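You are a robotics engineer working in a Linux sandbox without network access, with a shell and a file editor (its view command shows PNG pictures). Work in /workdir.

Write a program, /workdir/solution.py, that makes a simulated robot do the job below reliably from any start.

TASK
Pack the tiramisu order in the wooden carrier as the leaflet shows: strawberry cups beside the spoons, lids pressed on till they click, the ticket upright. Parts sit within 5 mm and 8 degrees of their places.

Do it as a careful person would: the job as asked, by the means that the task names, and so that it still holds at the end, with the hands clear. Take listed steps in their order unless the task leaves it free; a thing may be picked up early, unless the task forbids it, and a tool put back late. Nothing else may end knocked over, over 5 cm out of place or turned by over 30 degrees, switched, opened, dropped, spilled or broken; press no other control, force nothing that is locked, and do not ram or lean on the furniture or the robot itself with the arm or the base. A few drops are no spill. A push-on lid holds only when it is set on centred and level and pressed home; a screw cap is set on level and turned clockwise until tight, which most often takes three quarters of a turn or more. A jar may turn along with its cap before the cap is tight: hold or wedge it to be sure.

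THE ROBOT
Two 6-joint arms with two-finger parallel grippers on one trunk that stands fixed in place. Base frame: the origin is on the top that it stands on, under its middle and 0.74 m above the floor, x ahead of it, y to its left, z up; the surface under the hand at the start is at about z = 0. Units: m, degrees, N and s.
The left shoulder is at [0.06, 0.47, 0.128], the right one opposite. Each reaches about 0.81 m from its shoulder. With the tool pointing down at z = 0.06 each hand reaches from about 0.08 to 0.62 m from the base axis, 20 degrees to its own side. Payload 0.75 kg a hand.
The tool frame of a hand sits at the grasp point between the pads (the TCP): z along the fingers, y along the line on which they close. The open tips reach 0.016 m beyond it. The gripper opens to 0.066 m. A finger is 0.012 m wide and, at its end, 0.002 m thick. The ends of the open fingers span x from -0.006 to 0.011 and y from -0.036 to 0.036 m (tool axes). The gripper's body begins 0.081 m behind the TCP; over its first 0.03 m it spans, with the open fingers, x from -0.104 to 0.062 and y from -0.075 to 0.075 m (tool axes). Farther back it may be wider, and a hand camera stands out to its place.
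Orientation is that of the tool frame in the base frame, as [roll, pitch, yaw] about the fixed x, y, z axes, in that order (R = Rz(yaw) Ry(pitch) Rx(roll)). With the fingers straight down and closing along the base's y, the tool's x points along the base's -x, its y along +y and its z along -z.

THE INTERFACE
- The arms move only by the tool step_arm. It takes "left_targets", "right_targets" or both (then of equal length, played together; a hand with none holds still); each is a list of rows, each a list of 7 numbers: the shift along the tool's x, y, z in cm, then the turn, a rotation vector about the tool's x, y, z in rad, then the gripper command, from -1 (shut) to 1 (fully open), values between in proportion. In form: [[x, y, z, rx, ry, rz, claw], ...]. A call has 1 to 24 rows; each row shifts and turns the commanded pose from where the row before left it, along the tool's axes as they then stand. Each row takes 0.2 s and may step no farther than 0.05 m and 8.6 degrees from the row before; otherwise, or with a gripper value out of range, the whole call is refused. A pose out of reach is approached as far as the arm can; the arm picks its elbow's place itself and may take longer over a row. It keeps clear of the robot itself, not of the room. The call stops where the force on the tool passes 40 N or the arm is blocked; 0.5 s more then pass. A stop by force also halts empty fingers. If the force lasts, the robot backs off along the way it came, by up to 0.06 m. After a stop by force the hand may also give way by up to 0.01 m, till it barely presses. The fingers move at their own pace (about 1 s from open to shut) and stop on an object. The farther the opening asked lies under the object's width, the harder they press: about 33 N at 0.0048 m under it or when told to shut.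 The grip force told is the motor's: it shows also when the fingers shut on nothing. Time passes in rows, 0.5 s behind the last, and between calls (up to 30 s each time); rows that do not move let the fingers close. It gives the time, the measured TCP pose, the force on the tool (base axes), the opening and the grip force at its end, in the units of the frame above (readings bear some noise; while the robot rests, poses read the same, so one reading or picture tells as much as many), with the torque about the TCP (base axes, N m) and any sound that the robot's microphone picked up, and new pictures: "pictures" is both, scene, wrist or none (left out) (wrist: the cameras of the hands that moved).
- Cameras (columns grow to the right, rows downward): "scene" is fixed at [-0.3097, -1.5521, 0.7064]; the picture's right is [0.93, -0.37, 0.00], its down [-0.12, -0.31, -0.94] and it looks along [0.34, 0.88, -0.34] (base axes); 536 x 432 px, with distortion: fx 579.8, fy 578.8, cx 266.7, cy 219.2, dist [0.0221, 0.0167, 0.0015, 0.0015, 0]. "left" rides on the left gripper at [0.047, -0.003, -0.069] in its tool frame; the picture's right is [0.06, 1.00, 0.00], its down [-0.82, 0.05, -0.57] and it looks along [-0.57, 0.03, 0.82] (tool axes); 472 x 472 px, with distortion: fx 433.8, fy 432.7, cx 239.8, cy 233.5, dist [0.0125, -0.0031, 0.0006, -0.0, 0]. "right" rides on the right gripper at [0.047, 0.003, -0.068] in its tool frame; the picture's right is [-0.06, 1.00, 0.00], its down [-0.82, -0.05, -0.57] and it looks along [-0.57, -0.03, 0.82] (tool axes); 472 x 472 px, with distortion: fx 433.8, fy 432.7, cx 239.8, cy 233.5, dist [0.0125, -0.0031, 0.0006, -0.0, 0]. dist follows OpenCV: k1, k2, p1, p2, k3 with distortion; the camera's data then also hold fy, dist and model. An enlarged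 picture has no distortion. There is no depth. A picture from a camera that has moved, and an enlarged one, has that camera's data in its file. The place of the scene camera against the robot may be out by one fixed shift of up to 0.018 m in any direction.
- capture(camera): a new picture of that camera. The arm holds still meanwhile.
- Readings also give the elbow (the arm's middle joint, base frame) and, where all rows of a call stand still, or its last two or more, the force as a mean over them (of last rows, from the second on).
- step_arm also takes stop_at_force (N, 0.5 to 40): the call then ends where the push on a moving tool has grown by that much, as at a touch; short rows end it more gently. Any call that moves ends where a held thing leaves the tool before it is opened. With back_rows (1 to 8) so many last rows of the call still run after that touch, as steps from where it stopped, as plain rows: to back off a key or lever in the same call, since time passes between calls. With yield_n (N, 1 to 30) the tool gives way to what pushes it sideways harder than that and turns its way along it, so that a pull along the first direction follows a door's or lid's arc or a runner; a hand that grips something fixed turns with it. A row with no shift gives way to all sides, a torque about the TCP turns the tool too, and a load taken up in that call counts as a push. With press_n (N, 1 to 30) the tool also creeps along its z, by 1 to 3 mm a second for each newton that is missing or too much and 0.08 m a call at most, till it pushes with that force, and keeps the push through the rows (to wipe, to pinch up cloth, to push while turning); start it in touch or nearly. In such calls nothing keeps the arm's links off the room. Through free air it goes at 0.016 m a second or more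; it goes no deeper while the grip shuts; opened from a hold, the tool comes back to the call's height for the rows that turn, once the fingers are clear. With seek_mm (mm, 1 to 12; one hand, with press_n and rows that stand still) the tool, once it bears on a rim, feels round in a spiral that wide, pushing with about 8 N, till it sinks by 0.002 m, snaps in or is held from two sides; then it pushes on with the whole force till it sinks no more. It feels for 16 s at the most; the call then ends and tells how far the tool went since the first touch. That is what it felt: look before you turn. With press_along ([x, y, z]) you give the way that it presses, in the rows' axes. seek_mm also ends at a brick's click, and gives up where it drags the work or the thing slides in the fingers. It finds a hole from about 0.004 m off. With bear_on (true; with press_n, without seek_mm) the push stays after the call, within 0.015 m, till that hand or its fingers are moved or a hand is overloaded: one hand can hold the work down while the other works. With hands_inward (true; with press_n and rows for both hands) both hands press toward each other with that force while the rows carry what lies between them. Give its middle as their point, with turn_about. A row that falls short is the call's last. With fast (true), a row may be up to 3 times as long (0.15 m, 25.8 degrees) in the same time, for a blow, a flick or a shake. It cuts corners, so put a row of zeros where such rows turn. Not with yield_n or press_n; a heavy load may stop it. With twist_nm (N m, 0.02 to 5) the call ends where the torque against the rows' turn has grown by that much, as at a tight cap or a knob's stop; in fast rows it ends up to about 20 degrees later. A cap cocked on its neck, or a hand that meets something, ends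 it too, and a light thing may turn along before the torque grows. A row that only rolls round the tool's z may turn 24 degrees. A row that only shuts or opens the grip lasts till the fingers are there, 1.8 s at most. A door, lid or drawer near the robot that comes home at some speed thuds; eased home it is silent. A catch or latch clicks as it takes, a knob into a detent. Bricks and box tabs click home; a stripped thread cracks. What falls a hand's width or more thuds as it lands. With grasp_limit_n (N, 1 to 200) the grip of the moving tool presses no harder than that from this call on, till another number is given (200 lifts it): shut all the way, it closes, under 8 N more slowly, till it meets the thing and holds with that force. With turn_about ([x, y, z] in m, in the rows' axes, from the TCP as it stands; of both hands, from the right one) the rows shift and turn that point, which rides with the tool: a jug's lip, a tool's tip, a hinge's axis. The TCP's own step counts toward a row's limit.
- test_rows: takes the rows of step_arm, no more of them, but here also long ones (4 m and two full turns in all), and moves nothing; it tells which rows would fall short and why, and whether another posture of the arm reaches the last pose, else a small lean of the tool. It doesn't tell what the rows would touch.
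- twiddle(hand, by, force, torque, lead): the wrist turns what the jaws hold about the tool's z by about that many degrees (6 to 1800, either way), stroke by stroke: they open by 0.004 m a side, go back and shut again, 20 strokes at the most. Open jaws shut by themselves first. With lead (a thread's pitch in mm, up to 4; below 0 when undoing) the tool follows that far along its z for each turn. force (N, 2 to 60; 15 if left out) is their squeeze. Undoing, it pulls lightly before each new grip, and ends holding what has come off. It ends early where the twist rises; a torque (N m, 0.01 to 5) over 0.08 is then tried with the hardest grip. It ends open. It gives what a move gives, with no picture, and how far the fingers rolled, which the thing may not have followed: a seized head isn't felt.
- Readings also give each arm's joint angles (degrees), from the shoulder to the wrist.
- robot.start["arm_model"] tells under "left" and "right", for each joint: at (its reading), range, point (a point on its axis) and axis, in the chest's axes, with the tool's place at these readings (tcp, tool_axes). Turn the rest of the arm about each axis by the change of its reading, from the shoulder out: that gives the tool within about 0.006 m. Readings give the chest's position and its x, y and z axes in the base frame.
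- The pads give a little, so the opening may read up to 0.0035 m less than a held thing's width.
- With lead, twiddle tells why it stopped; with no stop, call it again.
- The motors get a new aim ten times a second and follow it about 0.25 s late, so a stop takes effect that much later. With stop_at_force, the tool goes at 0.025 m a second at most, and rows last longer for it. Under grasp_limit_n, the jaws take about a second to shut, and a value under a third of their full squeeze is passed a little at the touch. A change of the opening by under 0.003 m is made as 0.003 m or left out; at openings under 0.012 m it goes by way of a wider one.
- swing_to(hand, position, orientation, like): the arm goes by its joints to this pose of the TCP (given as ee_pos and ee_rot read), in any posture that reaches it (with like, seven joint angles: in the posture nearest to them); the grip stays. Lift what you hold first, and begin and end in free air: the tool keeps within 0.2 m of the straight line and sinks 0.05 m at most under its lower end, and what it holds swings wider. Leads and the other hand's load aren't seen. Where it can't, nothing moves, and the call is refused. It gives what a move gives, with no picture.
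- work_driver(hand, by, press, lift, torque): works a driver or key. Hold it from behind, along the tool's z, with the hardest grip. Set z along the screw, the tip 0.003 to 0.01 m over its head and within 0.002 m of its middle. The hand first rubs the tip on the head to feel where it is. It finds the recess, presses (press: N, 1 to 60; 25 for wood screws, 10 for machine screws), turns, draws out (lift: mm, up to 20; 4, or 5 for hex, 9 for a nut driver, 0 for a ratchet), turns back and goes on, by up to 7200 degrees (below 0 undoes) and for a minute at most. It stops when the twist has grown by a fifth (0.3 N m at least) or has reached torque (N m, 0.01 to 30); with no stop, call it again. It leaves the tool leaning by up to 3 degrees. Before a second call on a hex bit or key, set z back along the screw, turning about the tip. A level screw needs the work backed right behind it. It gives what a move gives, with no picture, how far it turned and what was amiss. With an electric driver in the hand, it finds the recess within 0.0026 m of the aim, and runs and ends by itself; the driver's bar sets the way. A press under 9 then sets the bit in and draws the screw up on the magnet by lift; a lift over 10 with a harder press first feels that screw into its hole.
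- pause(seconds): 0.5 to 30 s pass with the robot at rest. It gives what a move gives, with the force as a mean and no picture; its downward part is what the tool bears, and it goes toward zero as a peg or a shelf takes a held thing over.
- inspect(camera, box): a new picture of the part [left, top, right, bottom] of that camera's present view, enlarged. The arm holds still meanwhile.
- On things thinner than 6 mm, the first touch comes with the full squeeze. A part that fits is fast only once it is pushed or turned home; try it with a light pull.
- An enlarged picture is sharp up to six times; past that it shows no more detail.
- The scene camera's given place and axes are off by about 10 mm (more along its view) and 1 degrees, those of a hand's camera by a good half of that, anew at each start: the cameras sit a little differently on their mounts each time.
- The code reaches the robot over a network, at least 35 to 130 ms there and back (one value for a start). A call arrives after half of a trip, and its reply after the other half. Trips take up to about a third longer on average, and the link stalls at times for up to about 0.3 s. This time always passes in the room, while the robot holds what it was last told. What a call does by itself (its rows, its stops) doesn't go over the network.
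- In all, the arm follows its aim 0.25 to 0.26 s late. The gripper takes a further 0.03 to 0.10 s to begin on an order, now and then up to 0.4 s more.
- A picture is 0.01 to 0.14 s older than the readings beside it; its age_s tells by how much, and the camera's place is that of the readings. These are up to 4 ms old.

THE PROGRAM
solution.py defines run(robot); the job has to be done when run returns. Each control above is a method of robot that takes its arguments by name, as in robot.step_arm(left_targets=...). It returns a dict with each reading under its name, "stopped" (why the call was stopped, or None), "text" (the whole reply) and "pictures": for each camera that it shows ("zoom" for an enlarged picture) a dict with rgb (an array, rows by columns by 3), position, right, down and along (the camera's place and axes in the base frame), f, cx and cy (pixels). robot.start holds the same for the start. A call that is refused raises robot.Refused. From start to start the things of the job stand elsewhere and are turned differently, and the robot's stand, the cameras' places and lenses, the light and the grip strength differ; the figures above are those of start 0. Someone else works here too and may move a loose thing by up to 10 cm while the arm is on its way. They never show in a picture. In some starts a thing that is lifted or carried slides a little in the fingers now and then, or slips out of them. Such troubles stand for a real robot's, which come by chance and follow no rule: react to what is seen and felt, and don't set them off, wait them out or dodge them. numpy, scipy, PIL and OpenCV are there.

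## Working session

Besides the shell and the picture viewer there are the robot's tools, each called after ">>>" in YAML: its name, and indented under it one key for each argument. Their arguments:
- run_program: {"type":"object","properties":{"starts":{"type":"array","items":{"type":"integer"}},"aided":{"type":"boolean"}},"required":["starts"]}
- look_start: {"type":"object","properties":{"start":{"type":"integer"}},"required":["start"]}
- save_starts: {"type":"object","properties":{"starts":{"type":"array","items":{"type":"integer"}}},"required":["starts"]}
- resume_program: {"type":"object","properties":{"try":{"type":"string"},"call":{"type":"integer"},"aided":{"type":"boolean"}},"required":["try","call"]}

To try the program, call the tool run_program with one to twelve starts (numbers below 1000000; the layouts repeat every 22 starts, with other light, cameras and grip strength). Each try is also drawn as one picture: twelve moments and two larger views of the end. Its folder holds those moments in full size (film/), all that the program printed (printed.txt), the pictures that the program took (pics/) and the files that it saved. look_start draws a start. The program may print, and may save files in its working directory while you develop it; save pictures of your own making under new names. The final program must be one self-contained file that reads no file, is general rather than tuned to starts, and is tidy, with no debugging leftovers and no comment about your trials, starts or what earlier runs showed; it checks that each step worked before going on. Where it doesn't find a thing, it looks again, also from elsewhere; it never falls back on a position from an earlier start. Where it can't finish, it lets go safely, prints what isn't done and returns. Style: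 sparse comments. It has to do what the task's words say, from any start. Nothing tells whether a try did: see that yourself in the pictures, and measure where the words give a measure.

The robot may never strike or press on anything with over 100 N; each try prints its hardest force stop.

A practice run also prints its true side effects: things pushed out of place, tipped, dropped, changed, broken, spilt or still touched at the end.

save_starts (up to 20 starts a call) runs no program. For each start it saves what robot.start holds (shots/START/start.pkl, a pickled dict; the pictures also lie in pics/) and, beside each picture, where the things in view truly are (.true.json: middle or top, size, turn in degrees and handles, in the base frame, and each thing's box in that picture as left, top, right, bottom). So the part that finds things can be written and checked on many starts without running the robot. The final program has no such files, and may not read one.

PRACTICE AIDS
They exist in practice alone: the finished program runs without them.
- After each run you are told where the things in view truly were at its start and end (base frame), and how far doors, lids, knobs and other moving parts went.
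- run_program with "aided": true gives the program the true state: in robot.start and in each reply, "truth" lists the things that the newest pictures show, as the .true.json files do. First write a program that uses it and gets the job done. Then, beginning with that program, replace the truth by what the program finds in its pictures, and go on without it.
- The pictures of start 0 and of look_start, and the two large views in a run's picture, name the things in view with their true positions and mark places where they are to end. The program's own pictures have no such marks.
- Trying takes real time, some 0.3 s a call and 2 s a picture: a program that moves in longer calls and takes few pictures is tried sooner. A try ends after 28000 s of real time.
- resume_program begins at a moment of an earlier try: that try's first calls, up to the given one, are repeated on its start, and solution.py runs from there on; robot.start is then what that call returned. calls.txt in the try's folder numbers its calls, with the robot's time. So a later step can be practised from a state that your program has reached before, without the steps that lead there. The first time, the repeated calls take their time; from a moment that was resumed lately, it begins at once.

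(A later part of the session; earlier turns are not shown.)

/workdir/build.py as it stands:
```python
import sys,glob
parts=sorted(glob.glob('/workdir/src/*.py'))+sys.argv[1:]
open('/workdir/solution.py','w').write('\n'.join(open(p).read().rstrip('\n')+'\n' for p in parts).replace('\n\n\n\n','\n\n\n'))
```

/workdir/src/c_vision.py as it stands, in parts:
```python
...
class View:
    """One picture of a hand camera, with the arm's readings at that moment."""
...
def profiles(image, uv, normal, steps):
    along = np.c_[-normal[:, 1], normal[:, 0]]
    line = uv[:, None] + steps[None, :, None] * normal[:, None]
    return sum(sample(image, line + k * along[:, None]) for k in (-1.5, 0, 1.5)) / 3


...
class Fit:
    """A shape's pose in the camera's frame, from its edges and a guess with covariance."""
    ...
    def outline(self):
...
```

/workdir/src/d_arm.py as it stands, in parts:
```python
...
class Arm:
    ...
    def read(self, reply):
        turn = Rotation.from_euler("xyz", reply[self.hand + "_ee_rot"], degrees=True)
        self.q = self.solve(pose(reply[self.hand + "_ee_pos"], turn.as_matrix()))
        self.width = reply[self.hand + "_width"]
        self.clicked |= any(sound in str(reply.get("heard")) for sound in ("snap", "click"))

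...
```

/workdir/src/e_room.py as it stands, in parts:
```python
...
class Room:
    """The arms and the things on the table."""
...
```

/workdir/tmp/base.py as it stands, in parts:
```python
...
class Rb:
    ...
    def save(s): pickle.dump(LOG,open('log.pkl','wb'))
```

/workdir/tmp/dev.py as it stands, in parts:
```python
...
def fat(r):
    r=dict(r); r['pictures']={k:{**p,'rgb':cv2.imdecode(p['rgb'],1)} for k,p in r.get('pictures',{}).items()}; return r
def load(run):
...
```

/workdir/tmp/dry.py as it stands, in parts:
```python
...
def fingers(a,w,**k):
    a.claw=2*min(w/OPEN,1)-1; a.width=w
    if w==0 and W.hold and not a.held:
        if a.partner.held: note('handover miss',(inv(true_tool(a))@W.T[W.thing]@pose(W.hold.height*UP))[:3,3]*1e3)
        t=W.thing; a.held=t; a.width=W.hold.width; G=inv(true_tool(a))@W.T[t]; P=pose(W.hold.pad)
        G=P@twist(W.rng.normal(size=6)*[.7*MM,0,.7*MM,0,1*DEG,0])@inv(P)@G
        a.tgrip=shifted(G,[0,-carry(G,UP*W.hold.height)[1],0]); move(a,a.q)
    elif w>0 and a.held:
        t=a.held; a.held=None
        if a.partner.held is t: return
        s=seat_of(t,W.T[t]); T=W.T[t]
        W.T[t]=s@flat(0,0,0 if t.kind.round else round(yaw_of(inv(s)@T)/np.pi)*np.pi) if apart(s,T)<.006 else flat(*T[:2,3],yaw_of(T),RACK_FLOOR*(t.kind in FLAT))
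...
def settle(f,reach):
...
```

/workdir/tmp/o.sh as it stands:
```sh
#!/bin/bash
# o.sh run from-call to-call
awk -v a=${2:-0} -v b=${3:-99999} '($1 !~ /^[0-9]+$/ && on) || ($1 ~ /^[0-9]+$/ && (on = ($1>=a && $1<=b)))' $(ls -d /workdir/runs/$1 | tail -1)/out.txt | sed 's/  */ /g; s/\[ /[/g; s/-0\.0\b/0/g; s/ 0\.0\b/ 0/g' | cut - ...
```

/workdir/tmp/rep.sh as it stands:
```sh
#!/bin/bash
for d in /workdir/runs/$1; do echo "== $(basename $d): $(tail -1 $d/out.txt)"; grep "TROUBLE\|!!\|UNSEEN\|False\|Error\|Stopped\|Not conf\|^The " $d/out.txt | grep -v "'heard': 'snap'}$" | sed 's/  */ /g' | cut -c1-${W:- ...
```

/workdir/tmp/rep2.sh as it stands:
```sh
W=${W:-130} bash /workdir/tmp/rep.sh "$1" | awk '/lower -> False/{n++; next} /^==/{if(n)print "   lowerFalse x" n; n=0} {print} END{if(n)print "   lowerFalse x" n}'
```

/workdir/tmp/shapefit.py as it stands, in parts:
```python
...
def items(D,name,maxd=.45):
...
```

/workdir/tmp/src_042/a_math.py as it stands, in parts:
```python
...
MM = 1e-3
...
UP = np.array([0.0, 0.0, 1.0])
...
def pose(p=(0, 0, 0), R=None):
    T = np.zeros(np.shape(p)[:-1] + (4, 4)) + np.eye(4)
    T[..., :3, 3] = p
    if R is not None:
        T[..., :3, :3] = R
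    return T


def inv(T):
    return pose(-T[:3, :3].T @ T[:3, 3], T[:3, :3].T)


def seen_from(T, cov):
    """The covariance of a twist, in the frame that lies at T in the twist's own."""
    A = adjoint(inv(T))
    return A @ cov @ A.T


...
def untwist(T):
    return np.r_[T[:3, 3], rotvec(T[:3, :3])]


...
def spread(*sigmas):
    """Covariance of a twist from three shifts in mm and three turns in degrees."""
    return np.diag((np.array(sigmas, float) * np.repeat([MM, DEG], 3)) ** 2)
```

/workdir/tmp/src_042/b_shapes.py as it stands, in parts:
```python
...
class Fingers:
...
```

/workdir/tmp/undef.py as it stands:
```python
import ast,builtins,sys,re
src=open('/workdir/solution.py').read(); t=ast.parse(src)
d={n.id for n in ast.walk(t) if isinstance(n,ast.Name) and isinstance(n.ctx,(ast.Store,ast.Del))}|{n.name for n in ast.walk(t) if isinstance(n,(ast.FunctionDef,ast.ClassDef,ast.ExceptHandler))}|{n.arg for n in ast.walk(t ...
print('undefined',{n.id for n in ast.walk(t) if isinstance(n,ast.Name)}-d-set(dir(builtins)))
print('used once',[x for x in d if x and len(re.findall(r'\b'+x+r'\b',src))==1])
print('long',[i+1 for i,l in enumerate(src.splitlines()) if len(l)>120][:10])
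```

```bash
cd /workdir && sed -i 's/a.claw=2\*min(w\/OPEN,1)-1; a.width=w/a.opening=w; a.width=w/' tmp/dry.py && cat > tmp/y5.py <<'E'
exec(open('/workdir/tmp/dev.py').read())
D=pickle.load(open('/workdir/tmp/scans.pkl','rb')); starts={S:fat(v[0]) for S,v in D.items()}
for d in glob.glob('/workdir/shots/*'):
    S=int(d.split('/')[-1])
    if S>=110: starts[S]=pickle.load(open(d+'/start.pkl','rb'))
rows=[]
for S,st in sorted(starts.items()):
    class Rb: start=st
    R=Room(Rb)
    for a in R.arms:
        view=View(st['pictures'][a.hand],a); fr=view.free.copy(); view.free[2:-2,3:-2]=True
        told=a.mount; cov=seen_from(inv(told),spread(6,6,6,.35,.35,.35))
        f=max([Fit(view,Fingers(view.width),inv(told@pose(UP*d*MM)),cov).settle(70) for d in range(-24,25,8)],key=lambda f:f.support*f.count)
        x=(untwist(inv(told)@inv(f.M))*U)[:3]; g=st['pictures'][a.hand]['rgb'].astype(np.float32).mean(2)
        noise=np.median(np.abs(g-cv2.GaussianBlur(g,(0,0),1.5))[fr])
        p,uv,n,k=f.outline(); line=profiles(g,uv,n,np.arange(-4,4.1,.5)); rise=line[:,-1]-line[:,0]; ok=rise>25
        sharp=np.median(np.diff(line,axis=1).max(1)[ok]/rise[ok])*2 if ok.any() else np.nan
        rows.append((S,a.hand=='right',f.support,f.count,*x,np.exp(view.table),*view.grey,noise,sharp,st['pictures'][a.hand]['f']))
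A=np.array(rows,float); np.save('/workdir/tmp/ext.npy',A); old=A[:,0]<110
for j,name in enumerate('support count x y z table g0 g1 noise sharp f'.split(),2):
    N=A[~old]; N=N[np.argsort(N[:,j])]; N=N[np.isfinite(N[:,j])]
    print('%-7s tried %.2f..%.2f'%(name,np.nanmin(A[old,j]),np.nanmax(A[old,j])),'| low',' '.join('%d%s:%.2f'%(r[0],'lr'[int(r[1])],r[j]) for r in N[:3]),'| high',' '.join('%d%s:%.2f'%(r[0],'lr'[int(r[1])],r[j]) for r in N[::-1][:3]))
E
OMP_NUM_THREADS=1 python3 tmp/y5.py
```

```text
support tried 0.73..1.00 | low 179l:0.62 125r:0.68 186l:0.69 | high 111r:1.00 249r:1.00 249l:1.00
count   tried 32.00..113.00 | low 153l:40.00 110r:42.00 139l:49.00 | high 113r:113.00 164l:113.00 164r:111.00
x       tried -9.80..10.55 | low 235r:-9.45 225r:-9.13 138r:-8.72 | high 114l:8.37 119l:8.06 241r:7.93
y       tried -7.76..12.03 | low 233l:-9.83 135l:-8.11 222r:-7.02 | high 221r:12.41 139r:12.13 156r:9.27
z       tried -24.15..23.98 | low 132l:-23.77 233r:-18.01 164r:-16.10 | high 153l:21.91 110r:18.98 127l:16.10
table   tried 55.63..139.85 | low 184r:57.64 162r:61.95 207r:62.22 | high 168l:136.98 200l:128.09 157l:126.26
g0      tried -0.09..0.19 | low 240l:-0.06 181l:-0.05 194l:-0.05 | high 177r:0.15 170l:0.14 139r:0.13
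g1      tried -0.07..0.16 | low 182l:-0.08 167l:-0.07 194l:-0.07 | high 170l:0.14 203r:0.14 169l:0.14
noise   tried 0.42..2.13 | low 196l:0.40 245l:0.42 182r:0.45 | high 112l:2.04 138l:1.97 164l:1.89
sharp   tried 0.36..0.79 | low 172l:0.35 126l:0.35 231l:0.35 | high 115l:0.79 163l:0.78 204l:0.78
f       tried 433.80..433.80 | low 110l:433.80 110r:433.80 111l:433.80 | high 249r:433.80 249l:433.80 248r:433.80
```

```bash
cd /workdir && rm -rf tmp/src_047 && cp -r src tmp/src_047 && python3 build.py && python3 tmp/undef.py && python3 build.py tmp/logger.py
```

```text
undefined set()
used once []
long []
```

>>> run_program:
  starts: [102,153,110,139,221,132,184,168,170,138,172,233]

```text
start 102: the program ran to its end; ended at 1233 s after 906 calls; force stops 1, the hardest at 40 N; side effects: none; picture: runs/053_start102/film.png
truly, at the start (base frame, m): wooden dessert carrier middle [0.369, 0.067, 0.02], turned -94.0 degrees; ice pack middle [0.2, 0.587, 0.012], turned -66.0 degrees; card pot holder middle [0.314, 0.359, 0.029], turned 30.0 degrees; coffee tiramisu cup middle [0.201, -0.055, 0.03], turned 109.0 degrees; strawberry tiramisu cup middle [0.129, -0.186, 0.03], turned -99.0 degrees; coffee tiramisu cup middle [0.388, -0.126, 0.03], turned -2.0 degrees; strawberry tiramisu cup middle [0.204, -0.227, 0.03], turned -86.0 degrees; wooden dessert spoon middle [0.502, 0.465, 0.053], turned -90.0 degrees; wooden dessert spoon middle [0.502, 0.425, 0.053], turned -90.0 degrees; wooden dessert spoon middle [0.497, 0.385, 0.053], turned -90.0 degrees; wooden dessert spoon middle [0.502, 0.345, 0.053], turned -90.0 degrees; order ticket middle [0.501, 0.265, 0.049], turned -90.0 degrees; domed lid middle [0.195, -0.386, 0.008], turned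 -170.0 degrees; domed lid middle [0.388, -0.363, 0.008], turned -94.0 degrees; domed lid middle [0.46, -0.115, 0.008], turned -87.0 degrees; domed lid middle [0.414, -0.213, 0.008], turned 13.0 degrees
truly, at the end (base frame, m): wooden dessert carrier middle [0.369, 0.067, 0.02], turned -94.0 degrees; ice pack middle [0.362, 0.077, 0.017], turned 86.0 degrees; card pot holder middle [0.363, 0.079, 0.06], turned -94.0 degrees; coffee tiramisu cup middle [0.412, 0.117, 0.035], turned 180.0 degrees; strawberry tiramisu cup middle [0.409, 0.033, 0.035], turned -89.0 degrees; coffee tiramisu cup middle [0.319, 0.123, 0.035], turned -37.0 degrees; strawberry tiramisu cup middle [0.312, 0.042, 0.035], turned -105.0 degrees; wooden dessert spoon middle [0.334, -0.029, 0.055], turned -94.0 degrees; wooden dessert spoon middle [0.297, -0.027, 0.055], turned -94.0 degrees; wooden dessert spoon middle [0.417, -0.038, 0.055], turned -94.0 degrees; wooden dessert spoon middle [0.377, -0.033, 0.055], turned -94.0 degrees; order ticket middle [0.462, 0.069, 0.062], turned -94.0 degrees; domed lid middle [0.319, 0.123, 0.066], turned 28.0 degrees; domed lid middle [0.412, 0.117, 0.066], turned -129.0 degrees; domed lid middle [0.409, 0.033, 0.066], turned -145.0 degrees; domed lid middle [0.312, 0.042, 0.066], turned 10.0 degrees

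start 153: the program ran to its end; ended at 515 s after 359 calls; force stops 0; side effects: none; picture: runs/053_start153/film.png
truly, at the start (base frame, m): wooden dessert carrier middle [0.312, 0.084, 0.02], turned -97.0 degrees; ice pack middle [0.395, 0.571, 0.012], turned 103.0 degrees; card pot holder middle [0.296, 0.334, 0.029], turned -80.0 degrees; coffee tiramisu cup middle [0.201, -0.091, 0.03], turned -168.0 degrees; strawberry tiramisu cup middle [0.116, -0.112, 0.03], turned 80.0 degrees; coffee tiramisu cup middle [0.364, -0.118, 0.03], turned 170.0 degrees; strawberry tiramisu cup middle [0.233, -0.166, 0.03], turned -6.0 degrees; wooden dessert spoon middle [0.503, 0.465, 0.053], turned -90.0 degrees; wooden dessert spoon middle [0.503, 0.425, 0.053], turned -90.0 degrees; wooden dessert spoon middle [0.497, 0.385, 0.053], turned -90.0 degrees; wooden dessert spoon middle [0.503, 0.345, 0.053], turned -90.0 degrees; order ticket middle [0.502, 0.265, 0.049], turned -90.0 degrees; domed lid middle [0.11, -0.291, 0.008], turned 53.0 degrees; domed lid middle [0.366, -0.305, 0.008], turned 140.0 degrees; domed lid middle [0.465, -0.096, 0.008], turned -46.0 degrees; domed lid middle [0.425, -0.215, 0.008], turned -85.0 degrees
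truly, at the end (base frame, m): wooden dessert carrier middle [0.312, 0.084, 0.02], turned -97.0 degrees; card pot holder middle [0.306, 0.096, 0.06], turned -97.0 degrees; coffee tiramisu cup middle [0.359, 0.131, 0.035], turned -114.0 degrees; coffee tiramisu cup middle [0.265, 0.143, 0.035], turned -152.0 degrees; strawberry tiramisu cup middle [0.254, 0.059, 0.035], turned -26.0 degrees; wooden dessert spoon middle [0.503, 0.465, 0.053], turned -90.0 degrees; wooden dessert spoon middle [0.503, 0.425, 0.053], turned -90.0 degrees; wooden dessert spoon middle [0.497, 0.385, 0.053], turned -90.0 degrees; wooden dessert spoon middle [0.503, 0.345, 0.053], turned -90.0 degrees; order ticket middle [0.502, 0.265, 0.049], turned -90.0 degrees; domed lid middle [0.11, -0.291, 0.008], turned 53.0 degrees; domed lid middle [0.366, -0.305, 0.008], turned 140.0 degrees; domed lid middle [0.465, -0.096, 0.008], turned -46.0 degrees; domed lid middle [0.425, -0.215, 0.008], turned -85.0 degrees; bread tray middle [0.255, -0.81, 0.015], turned -90.0 degrees
Stopped, as something is where the left hand should go. Not packed: coffee cup, lid, lid, lid, lid, spoon, spoon, spoon, spoon, ticket.

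start 110: the program ran to its end; ended at 1143 s after 809 calls; force stops 0; side effects: none; picture: runs/053_start110/film.png
truly, at the start (base frame, m): wooden dessert carrier middle [0.331, 0.049, 0.02], turned -90.0 degrees; ice pack middle [0.249, 0.537, 0.012], turned -105.0 degrees; card pot holder middle [0.279, 0.31, 0.029], turned 170.0 degrees; coffee tiramisu cup middle [0.163, -0.015, 0.03], turned 14.0 degrees; coffee tiramisu cup middle [0.345, -0.115, 0.03], turned -39.0 degrees; strawberry tiramisu cup middle [0.335, -0.212, 0.03], turned -148.0 degrees; wooden dessert spoon middle [0.502, 0.465, 0.053], turned -90.0 degrees; wooden dessert spoon middle [0.502, 0.425, 0.053], turned -90.0 degrees; wooden dessert spoon middle [0.497, 0.385, 0.053], turned -90.0 degrees; wooden dessert spoon middle [0.502, 0.345, 0.053], turned -90.0 degrees; order ticket middle [0.501, 0.265, 0.049], turned -90.0 degrees; domed lid middle [0.193, -0.303, 0.008], turned 133.0 degrees; domed lid middle [0.433, -0.426, 0.008], turned -30.0 degrees; domed lid middle [0.444, -0.147, 0.008], turned -82.0 degrees; domed lid middle [0.469, -0.259, 0.008], turned -108.0 degrees; leaflet middle [0.62, -0.022, 0.133], turned -90.0 degrees
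truly, at the end (base frame, m): wooden dessert carrier middle [0.331, 0.049, 0.02], turned -89.0 degrees; card pot holder middle [0.324, 0.06, 0.06], turned 90.0 degrees; coffee tiramisu cup middle [0.371, 0.104, 0.035], turned 75.0 degrees; strawberry tiramisu cup middle [0.275, 0.017, 0.035], turned 36.0 degrees; coffee tiramisu cup middle [0.277, 0.103, 0.035], turned -53.0 degrees; strawberry tiramisu cup middle [0.372, 0.02, 0.035], turned 168.0 degrees; wooden dessert spoon middle [0.306, -0.053, 0.055], turned -90.0 degrees; wooden dessert spoon middle [0.267, -0.052, 0.055], turned -90.0 degrees; wooden dessert spoon middle [0.343, -0.052, 0.055], turned -90.0 degrees; wooden dessert spoon middle [0.383, -0.05, 0.055], turned -89.0 degrees; order ticket middle [0.428, 0.059, 0.063], turned -90.0 degrees; domed lid middle [0.277, 0.103, 0.066], turned 87.0 degrees; domed lid middle [0.371, 0.104, 0.066], turned -51.0 degrees; domed lid middle [0.275, 0.017, 0.066], turned -83.0 degrees; domed lid middle [0.372, 0.02, 0.066], turned -121.0 degrees; bread tray middle [0.255, -0.81, 0.015], turned -90.0 degrees

start 139: the program ran to its end; ended at 1065 s after 763 calls; force stops 0; side effects: none; picture: runs/053_start139/film.png
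truly, at the start (base frame, m): wooden dessert carrier middle [0.316, 0.09, 0.02], turned -92.0 degrees; ice pack middle [0.474, 0.524, 0.012], turned -176.0 degrees; card pot holder middle [0.255, 0.366, 0.029], turned 178.0 degrees; coffee tiramisu cup middle [0.263, -0.105, 0.03], turned 74.0 degrees; strawberry tiramisu cup middle [0.202, -0.192, 0.03], turned 90.0 degrees; coffee tiramisu cup middle [0.377, -0.075, 0.03], turned -38.0 degrees; strawberry tiramisu cup middle [0.29, -0.191, 0.03], turned 42.0 degrees; wooden dessert spoon middle [0.503, 0.465, 0.053], turned -90.0 degrees; wooden dessert spoon middle [0.503, 0.425, 0.053], turned -90.0 degrees; wooden dessert spoon middle [0.497, 0.385, 0.053], turned -90.0 degrees; wooden dessert spoon middle [0.503, 0.345, 0.053], turned -90.0 degrees; order ticket middle [0.502, 0.265, 0.049], turned -90.0 degrees; domed lid middle [0.122, -0.318, 0.008], turned -135.0 degrees; domed lid middle [0.433, -0.328, 0.008], turned 5.0 degrees; domed lid middle [0.474, -0.068, 0.008], turned 89.0 degrees; domed lid middle [0.429, -0.22, 0.008], turned 174.0 degrees
truly, at the end (base frame, m): wooden dessert carrier middle [0.316, 0.09, 0.02], turned -92.0 degrees; card pot holder middle [0.311, 0.1, 0.06], turned 88.0 degrees; coffee tiramisu cup middle [0.263, 0.144, 0.035], turned 102.0 degrees; coffee tiramisu cup middle [0.36, 0.139, 0.035], turned 20.0 degrees; strawberry tiramisu cup middle [0.357, 0.058, 0.035], turned -65.0 degrees; wooden dessert spoon middle [0.368, -0.013, 0.055], turned -92.0 degrees; wooden dessert spoon middle [0.323, -0.011, 0.055], turned -92.0 degrees; order ticket middle [0.414, 0.097, 0.062], turned -92.0 degrees; domed lid middle [0.357, 0.058, 0.066], turned 102.0 degrees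; domed lid middle [0.263, 0.144, 0.066], turned 80.0 degrees; domed lid middle [0.36, 0.139, 0.066], turned 150.0 degrees; bread tray middle [0.255, -0.81, 0.015], turned -90.0 degrees

start 221: the program ran to its end; ended at 1133 s after 819 calls; force stops 0; side effects: none; picture: runs/053_start221/film.png
truly, at the start (base frame, m): wooden dessert carrier middle [0.36, 0.069, 0.02], turned -175.0 degrees; ice pack middle [0.267, 0.539, 0.012], turned -97.0 degrees; card pot holder middle [0.27, 0.315, 0.029], turned -103.0 degrees; coffee tiramisu cup middle [0.14, -0.035, 0.03], turned -154.0 degrees; strawberry tiramisu cup middle [0.187, -0.237, 0.03], turned 122.0 degrees; coffee tiramisu cup middle [0.331, -0.115, 0.03], turned 14.0 degrees; strawberry tiramisu cup middle [0.304, -0.22, 0.03], turned 91.0 degrees; wooden dessert spoon middle [0.502, 0.465, 0.053], turned -90.0 degrees; wooden dessert spoon middle [0.502, 0.425, 0.053], turned -90.0 degrees; wooden dessert spoon middle [0.497, 0.385, 0.053], turned -90.0 degrees; wooden dessert spoon middle [0.502, 0.345, 0.053], turned -90.0 degrees; order ticket middle [0.501, 0.265, 0.049], turned -90.0 degrees; domed lid middle [0.24, -0.373, 0.008], turned 111.0 degrees; domed lid middle [0.367, -0.368, 0.008], turned 106.0 degrees; domed lid middle [0.447, -0.129, 0.008], turned 115.0 degrees; domed lid middle [0.422, -0.229, 0.008], turned -13.0 degrees
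truly, at the end (base frame, m): wooden dessert carrier middle [0.36, 0.069, 0.02], turned -175.0 degrees; card pot holder middle [0.369, 0.077, 0.06], turned 4.0 degrees; coffee tiramisu cup middle [0.415, 0.033, 0.035], turned -104.0 degrees; strawberry tiramisu cup middle [0.324, 0.123, 0.035], turned 141.0 degrees; coffee tiramisu cup middle [0.407, 0.128, 0.035], turned 3.0 degrees; strawberry tiramisu cup middle [0.332, 0.027, 0.035], turned 110.0 degrees; wooden dessert spoon middle [0.266, 0.005, 0.055], turned -175.0 degrees; wooden dessert spoon middle [0.262, 0.045, 0.055], turned -175.0 degrees; wooden dessert spoon middle [0.258, 0.089, 0.055], turned -175.0 degrees; wooden dessert spoon middle [0.256, 0.125, 0.055], turned -175.0 degrees; order ticket middle [0.38, -0.025, 0.063], turned -175.0 degrees; domed lid middle [0.332, 0.027, 0.066], turned 146.0 degrees; domed lid middle [0.407, 0.128, 0.066], turned -175.0 degrees; domed lid middle [0.324, 0.123, 0.066], turned -166.0 degrees; domed lid middle [0.415, 0.033, 0.066], turned -23.0 degrees; bread tray middle [0.255, -0.81, 0.015], turned -90.0 degrees

start 132: the program ran to its end; ended at 1123 s after 853 calls; force stops 0; side effects: none; picture: runs/053_start132/film.png
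truly, at the start (base frame, m): wooden dessert carrier middle [0.331, 0.049, 0.02], turned -90.0 degrees; ice pack middle [0.249, 0.537, 0.012], turned -105.0 degrees; card pot holder middle [0.279, 0.31, 0.029], turned 170.0 degrees; strawberry tiramisu cup middle [0.238, -0.121, 0.03], turned 66.0 degrees; coffee tiramisu cup middle [0.345, -0.115, 0.03], turned -39.0 degrees; strawberry tiramisu cup middle [0.335, -0.212, 0.03], turned -148.0 degrees; wooden dessert spoon middle [0.503, 0.465, 0.053], turned -90.0 degrees; wooden dessert spoon middle [0.503, 0.425, 0.053], turned -90.0 degrees; wooden dessert spoon middle [0.497, 0.385, 0.053], turned -90.0 degrees; wooden dessert spoon middle [0.503, 0.345, 0.053], turned -90.0 degrees; order ticket middle [0.502, 0.265, 0.049], turned -90.0 degrees; domed lid middle [0.193, -0.303, 0.008], turned 133.0 degrees; domed lid middle [0.433, -0.426, 0.008], turned -30.0 degrees; domed lid middle [0.444, -0.148, 0.008], turned -82.0 degrees; domed lid middle [0.469, -0.259, 0.008], turned -108.0 degrees; leaflet middle [0.62, -0.023, 0.133], turned -90.0 degrees
truly, at the end (base frame, m): wooden dessert carrier middle [0.331, 0.049, 0.02], turned -90.0 degrees; ice pack middle [0.325, 0.059, 0.017], turned -90.0 degrees; card pot holder middle [0.324, 0.06, 0.06], turned 91.0 degrees; coffee tiramisu cup middle [0.372, 0.104, 0.035], turned 73.0 degrees; strawberry tiramisu cup middle [0.275, 0.017, 0.035], turned 39.0 degrees; coffee tiramisu cup middle [0.276, 0.102, 0.035], turned -53.0 degrees; strawberry tiramisu cup middle [0.372, 0.018, 0.035], turned 168.0 degrees; wooden dessert spoon middle [0.306, -0.051, 0.055], turned -91.0 degrees; wooden dessert spoon middle [0.262, -0.052, 0.055], turned -90.0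 degrees; wooden dessert spoon middle [0.347, -0.05, 0.055], turned -89.0 degrees; wooden dessert spoon middle [0.387, -0.051, 0.055], turned -89.0 degrees; order ticket middle [0.423, 0.059, 0.062], turned -90.0 degrees; domed lid middle [0.275, 0.017, 0.066], turned 134.0 degrees; domed lid middle [0.276, 0.102, 0.066], turned 45.0 degrees; domed lid middle [0.372, 0.018, 0.066], turned -112.0 degrees; domed lid middle [0.372, 0.104, 0.066], turned -138.0 degrees

start 184: the program ran to its end; ended at 1092 s after 810 calls; force stops 0; side effects: none; picture: runs/053_start184/film.png
truly, at the start (base frame, m): wooden dessert carrier middle [0.319, 0.066, 0.02], turned -84.0 degrees; ice pack middle [0.279, 0.536, 0.012], turned 113.0 degrees; card pot holder middle [0.254, 0.306, 0.029], turned -94.0 degrees; coffee tiramisu cup middle [0.134, -0.011, 0.03], turned -67.0 degrees; strawberry tiramisu cup middle [0.128, -0.147, 0.03], turned -24.0 degrees; coffee tiramisu cup middle [0.227, -0.124, 0.03], turned 32.0 degrees; strawberry tiramisu cup middle [0.326, -0.119, 0.03], turned 17.0 degrees; wooden dessert spoon middle [0.452, 0.465, 0.053], turned -90.0 degrees; wooden dessert spoon middle [0.452, 0.425, 0.053], turned -90.0 degrees; wooden dessert spoon middle [0.447, 0.385, 0.053], turned -90.0 degrees; wooden dessert spoon middle [0.452, 0.345, 0.053], turned -90.0 degrees; order ticket middle [0.451, 0.265, 0.049], turned -90.0 degrees; domed lid middle [0.178, -0.285, 0.008], turned -130.0 degrees; domed lid middle [0.335, -0.424, 0.008], turned -36.0 degrees; domed lid middle [0.425, -0.139, 0.008], turned 172.0 degrees; domed lid middle [0.396, -0.313, 0.008], turned -174.0 degrees
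truly, at the end (base frame, m): wooden dessert carrier middle [0.319, 0.066, 0.02], turned -84.0 degrees; card pot holder middle [0.311, 0.077, 0.06], turned -84.0 degrees; coffee tiramisu cup middle [0.353, 0.123, 0.035], turned -60.0 degrees; strawberry tiramisu cup middle [0.267, 0.028, 0.035], turned -63.0 degrees; coffee tiramisu cup middle [0.259, 0.115, 0.035], turned 25.0 degrees; strawberry tiramisu cup middle [0.364, 0.041, 0.035], turned -23.0 degrees; wooden dessert spoon middle [0.3, -0.035, 0.055], turned -84.0 degrees; wooden dessert spoon middle [0.261, -0.041, 0.055], turned -84.0 degrees; wooden dessert spoon middle [0.38, -0.029, 0.055], turned -84.0 degrees; order ticket middle [0.41, 0.085, 0.062], turned -84.0 degrees; domed lid middle [0.267, 0.028, 0.066], turned -139.0 degrees; domed lid middle [0.259, 0.115, 0.066], turned 43.0 degrees; domed lid middle [0.364, 0.041, 0.066], turned 149.0 degrees; domed lid middle [0.353, 0.123, 0.066], turned -121.0 degrees; bread tray middle [0.205, -0.81, 0.015], turned -90.0 degrees

start 168: the program ran to its end; ended at 1157 s after 827 calls; force stops 0; side effects: none; picture: runs/053_start168/film.png
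truly, at the start (base frame, m): wooden dessert carrier middle [0.369, 0.067, 0.02], turned -94.0 degrees; ice pack middle [0.2, 0.587, 0.012], turned -66.0 degrees; card pot holder middle [0.314, 0.359, 0.029], turned 30.0 degrees; coffee tiramisu cup middle [0.201, -0.055, 0.03], turned 109.0 degrees; strawberry tiramisu cup middle [0.129, -0.186, 0.03], turned -99.0 degrees; coffee tiramisu cup middle [0.388, -0.126, 0.03], turned -2.0 degrees; strawberry tiramisu cup middle [0.204, -0.227, 0.03], turned -86.0 degrees; wooden dessert spoon middle [0.502, 0.465, 0.053], turned -90.0 degrees; wooden dessert spoon middle [0.502, 0.425, 0.053], turned -90.0 degrees; wooden dessert spoon middle [0.497, 0.385, 0.053], turned -90.0 degrees; wooden dessert spoon middle [0.502, 0.345, 0.053], turned -90.0 degrees; order ticket middle [0.501, 0.265, 0.049], turned -90.0 degrees; domed lid middle [0.195, -0.386, 0.008], turned -170.0 degrees; domed lid middle [0.388, -0.363, 0.008], turned -94.0 degrees; domed lid middle [0.46, -0.115, 0.008], turned -87.0 degrees; domed lid middle [0.414, -0.213, 0.008], turned 13.0 degrees
truly, at the end (base frame, m): wooden dessert carrier middle [0.369, 0.067, 0.02], turned -94.0 degrees; ice pack middle [0.363, 0.077, 0.017], turned 86.0 degrees; card pot holder middle [0.363, 0.078, 0.06], turned -94.0 degrees; strawberry tiramisu cup middle [0.409, 0.034, 0.035], turned 106.0 degrees; coffee tiramisu cup middle [0.317, 0.122, 0.035], turned -37.0 degrees; strawberry tiramisu cup middle [0.312, 0.04, 0.035], turned -106.0 degrees; wooden dessert spoon middle [0.337, -0.032, 0.055], turned -94.0 degrees; wooden dessert spoon middle [0.298, -0.028, 0.055], turned -94.0 degrees; wooden dessert spoon middle [0.376, -0.033, 0.055], turned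 -94.0 degrees; order ticket middle [0.466, 0.069, 0.063], turned -94.0 degrees; domed lid middle [0.317, 0.122, 0.066], turned 21.0 degrees; domed lid middle [0.413, 0.116, 0.066], turned -144.0 degrees; domed lid middle [0.409, 0.034, 0.066], turned -123.0 degrees; domed lid middle [0.312, 0.04, 0.066], turned 69.0 degrees; bread tray middle [0.255, -0.81, 0.015], turned -90.0 degrees

start 170: the program ran to its end; ended at 1052 s after 774 calls; force stops 0; side effects: none; picture: runs/053_start170/film.png
truly, at the start (base frame, m): wooden dessert carrier middle [0.306, 0.12, 0.02], turned -81.0 degrees; ice pack middle [0.25, 0.564, 0.012], turned 126.0 degrees; card pot holder middle [0.29, 0.369, 0.029], turned -166.0 degrees; coffee tiramisu cup middle [0.141, -0.01, 0.03], turned 167.0 degrees; coffee tiramisu cup middle [0.302, -0.097, 0.03], turned 9.0 degrees; strawberry tiramisu cup middle [0.164, -0.218, 0.03], turned 68.0 degrees; wooden dessert spoon middle [0.452, 0.465, 0.053], turned -90.0 degrees; wooden dessert spoon middle [0.452, 0.425, 0.053], turned -90.0 degrees; wooden dessert spoon middle [0.447, 0.385, 0.053], turned -90.0 degrees; wooden dessert spoon middle [0.452, 0.345, 0.053], turned -90.0 degrees; order ticket middle [0.451, 0.265, 0.049], turned -90.0 degrees; domed lid middle [0.035, -0.271, 0.008], turned 99.0 degrees; domed lid middle [0.305, -0.266, 0.008], turned 82.0 degrees; domed lid middle [0.421, -0.197, 0.008], turned -13.0 degrees; domed lid middle [0.423, -0.306, 0.008], turned 115.0 degrees; leaflet middle [0.585, 0.019, 0.133], turned -90.0 degrees
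truly, at the end (base frame, m): wooden dessert carrier middle [0.306, 0.12, 0.02], turned -81.0 degrees; card pot holder middle [0.297, 0.13, 0.06], turned 99.0 degrees; coffee tiramisu cup middle [0.336, 0.179, 0.035], turned -108.0 degrees; strawberry tiramisu cup middle [0.353, 0.096, 0.035], turned 89.0 degrees; coffee tiramisu cup middle [0.243, 0.165, 0.035], turned 18.0 degrees; strawberry tiramisu cup middle [0.256, 0.082, 0.035], turned 63.0 degrees; wooden dessert spoon middle [0.376, 0.03, 0.055], turned -81.0 degrees; wooden dessert spoon middle [0.337, 0.025, 0.055], turned -81.0 degrees; wooden dessert spoon middle [0.297, 0.016, 0.055], turned -81.0 degrees; wooden dessert spoon middle [0.257, 0.011, 0.055], turned -81.0 degrees; order ticket middle [0.4, 0.145, 0.063], turned -81.0 degrees; domed lid middle [0.353, 0.096, 0.066], turned -73.0 degrees; domed lid middle [0.243, 0.165, 0.066], turned 77.0 degrees; domed lid middle [0.336, 0.179, 0.066], turned -63.0 degrees; domed lid middle [0.256, 0.082, 0.066], turned 154.0 degrees; bread tray middle [0.205, -0.81, 0.015], turned -90.0 degrees

start 138: the program ran to its end; ended at 1070 s after 791 calls; force stops 0; side effects: none; picture: runs/053_start138/film.png
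truly, at the start (base frame, m): wooden dessert carrier middle [0.311, 0.013, 0.02], turned 45.0 degrees; ice pack middle [0.352, 0.523, 0.012], turned -145.0 degrees; card pot holder middle [0.25, 0.329, 0.029], turned 115.0 degrees; coffee tiramisu cup middle [0.238, -0.181, 0.03], turned -97.0 degrees; coffee tiramisu cup middle [0.32, -0.185, 0.03], turned -10.0 degrees; strawberry tiramisu cup middle [0.295, -0.311, 0.03], turned 106.0 degrees; wooden dessert spoon middle [0.452, 0.415, 0.053], turned -90.0 degrees; wooden dessert spoon middle [0.452, 0.375, 0.053], turned -90.0 degrees; wooden dessert spoon middle [0.447, 0.335, 0.053], turned -90.0 degrees; wooden dessert spoon middle [0.453, 0.295, 0.053], turned -90.0 degrees; order ticket middle [0.452, 0.215, 0.049], turned -90.0 degrees; domed lid middle [0.205, -0.368, 0.008], turned 75.0 degrees; domed lid middle [0.207, -0.484, 0.008], turned -10.0 degrees; domed lid middle [0.429, -0.19, 0.008], turned -80.0 degrees; domed lid middle [0.415, -0.309, 0.008], turned -8.0 degrees; leaflet middle [0.589, -0.078, 0.133], turned -91.0 degrees
truly, at the end (base frame, m): wooden dessert carrier middle [0.311, 0.013, 0.02], turned 45.0 degrees; ice pack middle [0.307, 0.0, 0.017], turned 45.0 degrees; card pot holder middle [0.309, 0.001, 0.06], turned 45.0 degrees; coffee tiramisu cup middle [0.247, 0.007, 0.035], turned -38.0 degrees; strawberry tiramisu cup middle [0.305, 0.066, 0.035], turned 149.0 degrees; coffee tiramisu cup middle [0.313, -0.064, 0.035], turned 49.0 degrees; strawberry tiramisu cup middle [0.374, -0.003, 0.035], turned -179.0 degrees; wooden dessert spoon middle [0.347, 0.12, 0.055], turned -135.0 degrees; wooden dessert spoon middle [0.374, 0.09, 0.055], turned -135.0 degrees; wooden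 dessert spoon middle [0.402, 0.063, 0.055], turned -135.0 degrees; wooden dessert spoon middle [0.431, 0.035, 0.055], turned -135.0 degrees; order ticket middle [0.237, 0.072, 0.063], turned 45.0 degrees; domed lid middle [0.247, 0.007, 0.066], turned 149.0 degrees; domed lid middle [0.313, -0.064, 0.066], turned 49.0 degrees; domed lid middle [0.374, -0.003, 0.066], turned -35.0 degrees; domed lid middle [0.305, 0.066, 0.066], turned 52.0 degrees

start 172: the program ran to its end; ended at 1056 s after 828 calls; force stops 0; side effects: none; picture: runs/053_start172/film.png
truly, at the start (base frame, m): wooden dessert carrier middle [0.313, -0.027, 0.02], turned -88.0 degrees; ice pack middle [0.299, 0.442, 0.012], turned -137.0 degrees; card pot holder middle [0.152, 0.224, 0.029], turned -21.0 degrees; coffee tiramisu cup middle [0.243, -0.256, 0.03], turned 180.0 degrees; coffee tiramisu cup middle [0.356, -0.21, 0.03], turned 179.0 degrees; strawberry tiramisu cup middle [0.341, -0.282, 0.03], turned 15.0 degrees; wooden dessert spoon middle [0.502, 0.365, 0.053], turned -90.0 degrees; wooden dessert spoon middle [0.502, 0.325, 0.053], turned -90.0 degrees; wooden dessert spoon middle [0.497, 0.285, 0.053], turned -90.0 degrees; wooden dessert spoon middle [0.503, 0.245, 0.053], turned -90.0 degrees; order ticket middle [0.502, 0.165, 0.049], turned -90.0 degrees; domed lid middle [0.236, -0.452, 0.008], turned -157.0 degrees; domed lid middle [0.435, -0.506, 0.008], turned 40.0 degrees; domed lid middle [0.458, -0.249, 0.008], turned -89.0 degrees; domed lid middle [0.411, -0.378, 0.008], turned 59.0 degrees; leaflet middle [0.637, -0.111, 0.133], turned -91.0 degrees
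truly, at the end (base frame, m): wooden dessert carrier middle [0.313, -0.027, 0.02], turned -88.0 degrees; ice pack middle [0.306, -0.018, 0.017], turned 92.0 degrees; card pot holder middle [0.306, -0.016, 0.06], turned -87.0 degrees; strawberry tiramisu cup middle [0.258, -0.061, 0.035], turned 24.0 degrees; coffee tiramisu cup middle [0.255, 0.023, 0.035], turned 137.0 degrees; strawberry tiramisu cup middle [0.354, -0.056, 0.035], turned 4.0 degrees; wooden dessert spoon middle [0.253, -0.129, 0.055], turned -88.0 degrees; wooden dessert spoon middle [0.367, -0.125, 0.055], turned -88.0 degrees; wooden dessert spoon middle [0.292, -0.128, 0.055], turned -88.0 degrees; wooden dessert spoon middle [0.329, -0.127, 0.055], turned -88.0 degrees; order ticket middle [0.405, -0.014, 0.062], turned -88.0 degrees; domed lid middle [0.255, 0.023, 0.066], turned -110.0 degrees; domed lid middle [0.353, 0.03, 0.066], turned 90.0 degrees; domed lid middle [0.258, -0.061, 0.066], turned -72.0 degrees; domed lid middle [0.354, -0.056, 0.066], turned 78.0 degrees

start 233: the program ran to its end; ended at 1126 s after 804 calls; force stops 0; side effects: none; picture: runs/053_start233/film.png
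truly, at the start (base frame, m): wooden dessert carrier middle [0.395, 0.071, 0.02], turned -74.0 degrees; ice pack middle [0.318, 0.546, 0.012], turned -143.0 degrees; card pot holder middle [0.257, 0.345, 0.029], turned 64.0 degrees; coffee tiramisu cup middle [0.155, -0.049, 0.03], turned 12.0 degrees; strawberry tiramisu cup middle [0.268, -0.137, 0.03], turned -47.0 degrees; coffee tiramisu cup middle [0.366, -0.158, 0.03], turned -10.0 degrees; strawberry tiramisu cup middle [0.298, -0.233, 0.03], turned -86.0 degrees; wooden dessert spoon middle [0.502, 0.465, 0.053], turned -90.0 degrees; wooden dessert spoon middle [0.502, 0.425, 0.053], turned -90.0 degrees; wooden dessert spoon middle [0.497, 0.385, 0.053], turned -90.0 degrees; wooden dessert spoon middle [0.502, 0.345, 0.053], turned -90.0 degrees; order ticket middle [0.501, 0.265, 0.049], turned -90.0 degrees; domed lid middle [0.13, -0.335, 0.008], turned 103.0 degrees; domed lid middle [0.326, -0.367, 0.008], turned 117.0 degrees; domed lid middle [0.463, -0.169, 0.008], turned -76.0 degrees; domed lid middle [0.488, -0.306, 0.008], turned 78.0 degrees
truly, at the end (base frame, m): wooden dessert carrier middle [0.396, 0.072, 0.02], turned -74.0 degrees; card pot holder middle [0.387, 0.08, 0.06], turned 105.0 degrees; coffee tiramisu cup middle [0.421, 0.134, 0.035], turned 87.0 degrees; strawberry tiramisu cup middle [0.442, 0.052, 0.035], turned 15.0 degrees; coffee tiramisu cup middle [0.331, 0.108, 0.035], turned -39.0 degrees; strawberry tiramisu cup middle [0.351, 0.026, 0.035], turned -70.0 degrees; wooden dessert spoon middle [0.361, -0.044, 0.055], turned -74.0 degrees; wooden dessert spoon middle [0.399, -0.03, 0.055], turned -74.0 degrees; wooden dessert spoon middle [0.438, -0.021,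 0.055], turned -74.0 degrees; wooden dessert spoon middle [0.477, -0.011, 0.055], turned -74.0 degrees; order ticket middle [0.487, 0.107, 0.062], turned -74.0 degrees; domed lid middle [0.331, 0.108, 0.066], turned -60.0 degrees; domed lid middle [0.421, 0.134, 0.066], turned 73.0 degrees; domed lid middle [0.442, 0.052, 0.066], turned -138.0 degrees; domed lid middle [0.351, 0.026, 0.066], turned 124.0 degrees; bread tray middle [0.255, -0.81, 0.015], turned -90.0 degrees
```

```bash
cd /workdir && bash tmp/rep2.sh '053_*' | cut -c1-170
```

```text
== 053_start102:  906  1233 end, real 1348 s
 324 478 pick TROUBLE the lid isn't where it was
 401 573 !! step_arm stopped in row 2 (right hand): the force on the tool passed its limit at 40 N (the readings are from after th
 402 575 press_on -> False
   lowerFalse x3
== 053_start110:  809  1143 end, real 1221 s
 523 745 pick TROUBLE the lid isn't where it was
== 053_start132:  853  1123 end, real 1234 s
 64 122 !! step_arm stopped in row 7 (left hand): the held thing left the tool; the commanded pose is now the measured one {}
 64 122 pick TROUBLE the ice pack slipped out of the fingers
   lowerFalse x2
== 053_start138:  791  1070 end, real 1151 s
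 490 673 pick TROUBLE the fingers missed the lid
== 053_start139:  763  1065 end, real 1122 s
== 053_start153:  359   515 end, real 532 s
 313 461 track TROUBLE the carrier isn't where it was
 313 461 place TROUBLE the carrier isn't where it was
 313 461 put_back TROUBLE something is where the left hand should go
 313 461 recover TROUBLE something is where the left hand should go
 313 461 pack TROUBLE something is where the left hand should go
Stopped, as something is where the left hand should go. Not packed: coffee cup, lid, lid, lid, lid, spoon, spoon, spoon, spoon, ti
 313 461 put_back TROUBLE something is where the left hand should go
== 053_start168:  827  1157 end, real 1255 s
 395 572 pick TROUBLE the lid isn't where it was
   lowerFalse x2
== 053_start170:  774  1052 end, real 1129 s
== 053_start172:  828  1056 end, real 1180 s
   lowerFalse x3
== 053_start184:  810  1092 end, real 1201 s
   lowerFalse x2
== 053_start221:  819  1133 end, real 1222 s
   lowerFalse x1
== 053_start233:  804  1126 end, real 1224 s
 51 106 pick TROUBLE the ice pack isn't where it was
```

```bash
cd /workdir && W=190 bash tmp/o.sh 053_start153 285 400 | grep -v "^ *File\|^ *~\|^ *\^" | head -70
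```

```text
 285 414 fit#342 r carrie OK 0.97/0.97 112 [0.1 -0.4 -0.1 -0.1 0 0.1] 
 285 414 fit#343 l coffee OK 1.00/1.00 51 [0.0 -0.2 0 -0.1 0 0] 
 285 414 fit#344 l carrie OK 1.00/1.00 67 [-0.3 0.6 0.2 0 0 0] 
 285 414 fit#345 r coffee OK 0.81/0.81 29 [-0.1 0.5 0.2 0 0 0] 
 285 414 lower -> True
 288 418 check coffee cup
 291 424 fit#346 l carrie OK 1.00/1.00 193 [-0.7 -0.2 0.3 0 0 0] 
 291 424 fit#347 l coffee OK 0.74/0.74 50 [-1.7 -0.1 0 0 0 0] 
 291 424 fit#348 l strawb BAD 0.75/0.75 18 [0.5 0.1 0 0 0 0] 
 291 424 fit#349 l strawb OK 0.99/0.99 86 [0.2 -0.3 -0.1 0.1 -0.1 0] 
 291 424 pack coffee cup 
 291 424 search coffee cup
 294 431 fit#350 r coffee OK 0.89/0.89 62 [-0.6 0 0 0 0 0] 
 294 431 fit#351 r lid OK 0.98/0.98 83 [-0.6 0 -0.5 0 0.1 0] 
 294 431 fit#352 r lid OK 0.92/0.92 88 [0.4 -0.2 -1.3 -0.1 0.2 0] 
 294 431 fit#353 r lid BAD 0.00/0.00 0 [3.9 -3.1 0.1 0 0 0] 
 294 431 search -> True
 295 434 pick left coffee cup tilt 32 w51
 297 439 fit#354 l coffee OK 1.00/1.00 33 [-0.3 0.6 0.7 0 0 0] 
 307 449 descend gate 18: 30.1/0.5 22.1/1.0 20.1/0.9 18.0/0.5 13.4/1.5 11.4/1.4 9.1/0.8 5.2/0.9 1.1/0.5 -3.4/1.1 [0.0 0.1 0.2]
 308 451 shut 47.7 F 8.4
 310 453 fit#355 l coffee OK 0.70/0.70 42 [0.7 -1.1 0.6 -1.2 -0.7 0] 
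 310 453 fit#356 l coffee OK 0.70/0.70 42 [0.7 -1.1 0.6 -1.2 -0.7 0] 
 313 461 fit#357 r carrie BAD 0.31/0.31 41 [0.3 -0.9 -0.1 0 0 0] 
 313 461 fit#358 r carrie BAD 0.36/0.36 49 [0.3 -0.8 -0.1 0.1 0 -0.2] 
 313 461 fit#359 r carrie BAD 0.36/0.36 49 [0.3 -0.8 -0.1 0.1 0 -0.2] 
 313 461 track TROUBLE the carrier isn't where it was
 313 461 place TROUBLE the carrier isn't where it was
 313 461 recover 
 313 461 put_back left
 313 461 put_back TROUBLE something is where the left hand should go
 313 461 recover TROUBLE something is where the left hand should go
 313 461 pack TROUBLE something is where the left hand should go
Stopped, as something is where the left hand should go. Not packed: coffee cup, lid, lid, lid, lid, spoon, spoon, spoon, spoon, ticket.
 313 461 put_back left
 313 461 put_back TROUBLE something is where the left hand should go
 322 471 descend gate 5: 17.1/1.9 13.1/0.8 11.9/0.4 8.9/0.7 6.8/1.1 6.4/1.0 5.8/1.3 5.4/2.0!3 5.3/2.5!5 [0.7 0.2 0]
 332 482 descend gate 5: 10.2/2.7!-6 10.9/1.3!-3 11.5/2.0 10.6/1.0 10.2/0.5 10.1/0.8 9.8/0.1 7.4/0.5 5.9/0.4!3 5.3/1.0!5 [0.2 0 0.2]
 340 490 descend gate 5: 14.4/2.5!-7 15.4/1.8!-3 14.7/2.8 12.9/1.2 10.6/0.4 9.3/0.3 6.3/0.6 5.4/1.3 [0.1 -0.1 0.2]
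 354 504 descend gate 5: 11.2/3.1!-6 13.0/1.2!-3 13.0/0.9 12.5/2.3 9.8/1.8 10.0/0.9 8.6/1.6 8.8/1.3 9.1/1.2 9.2/0.7 8.8/2.2 7.9/1.0 5.5/0.5 5.0/1.9 [0.4 0.5 -0.1]
 359 515 end, real 532 s
```

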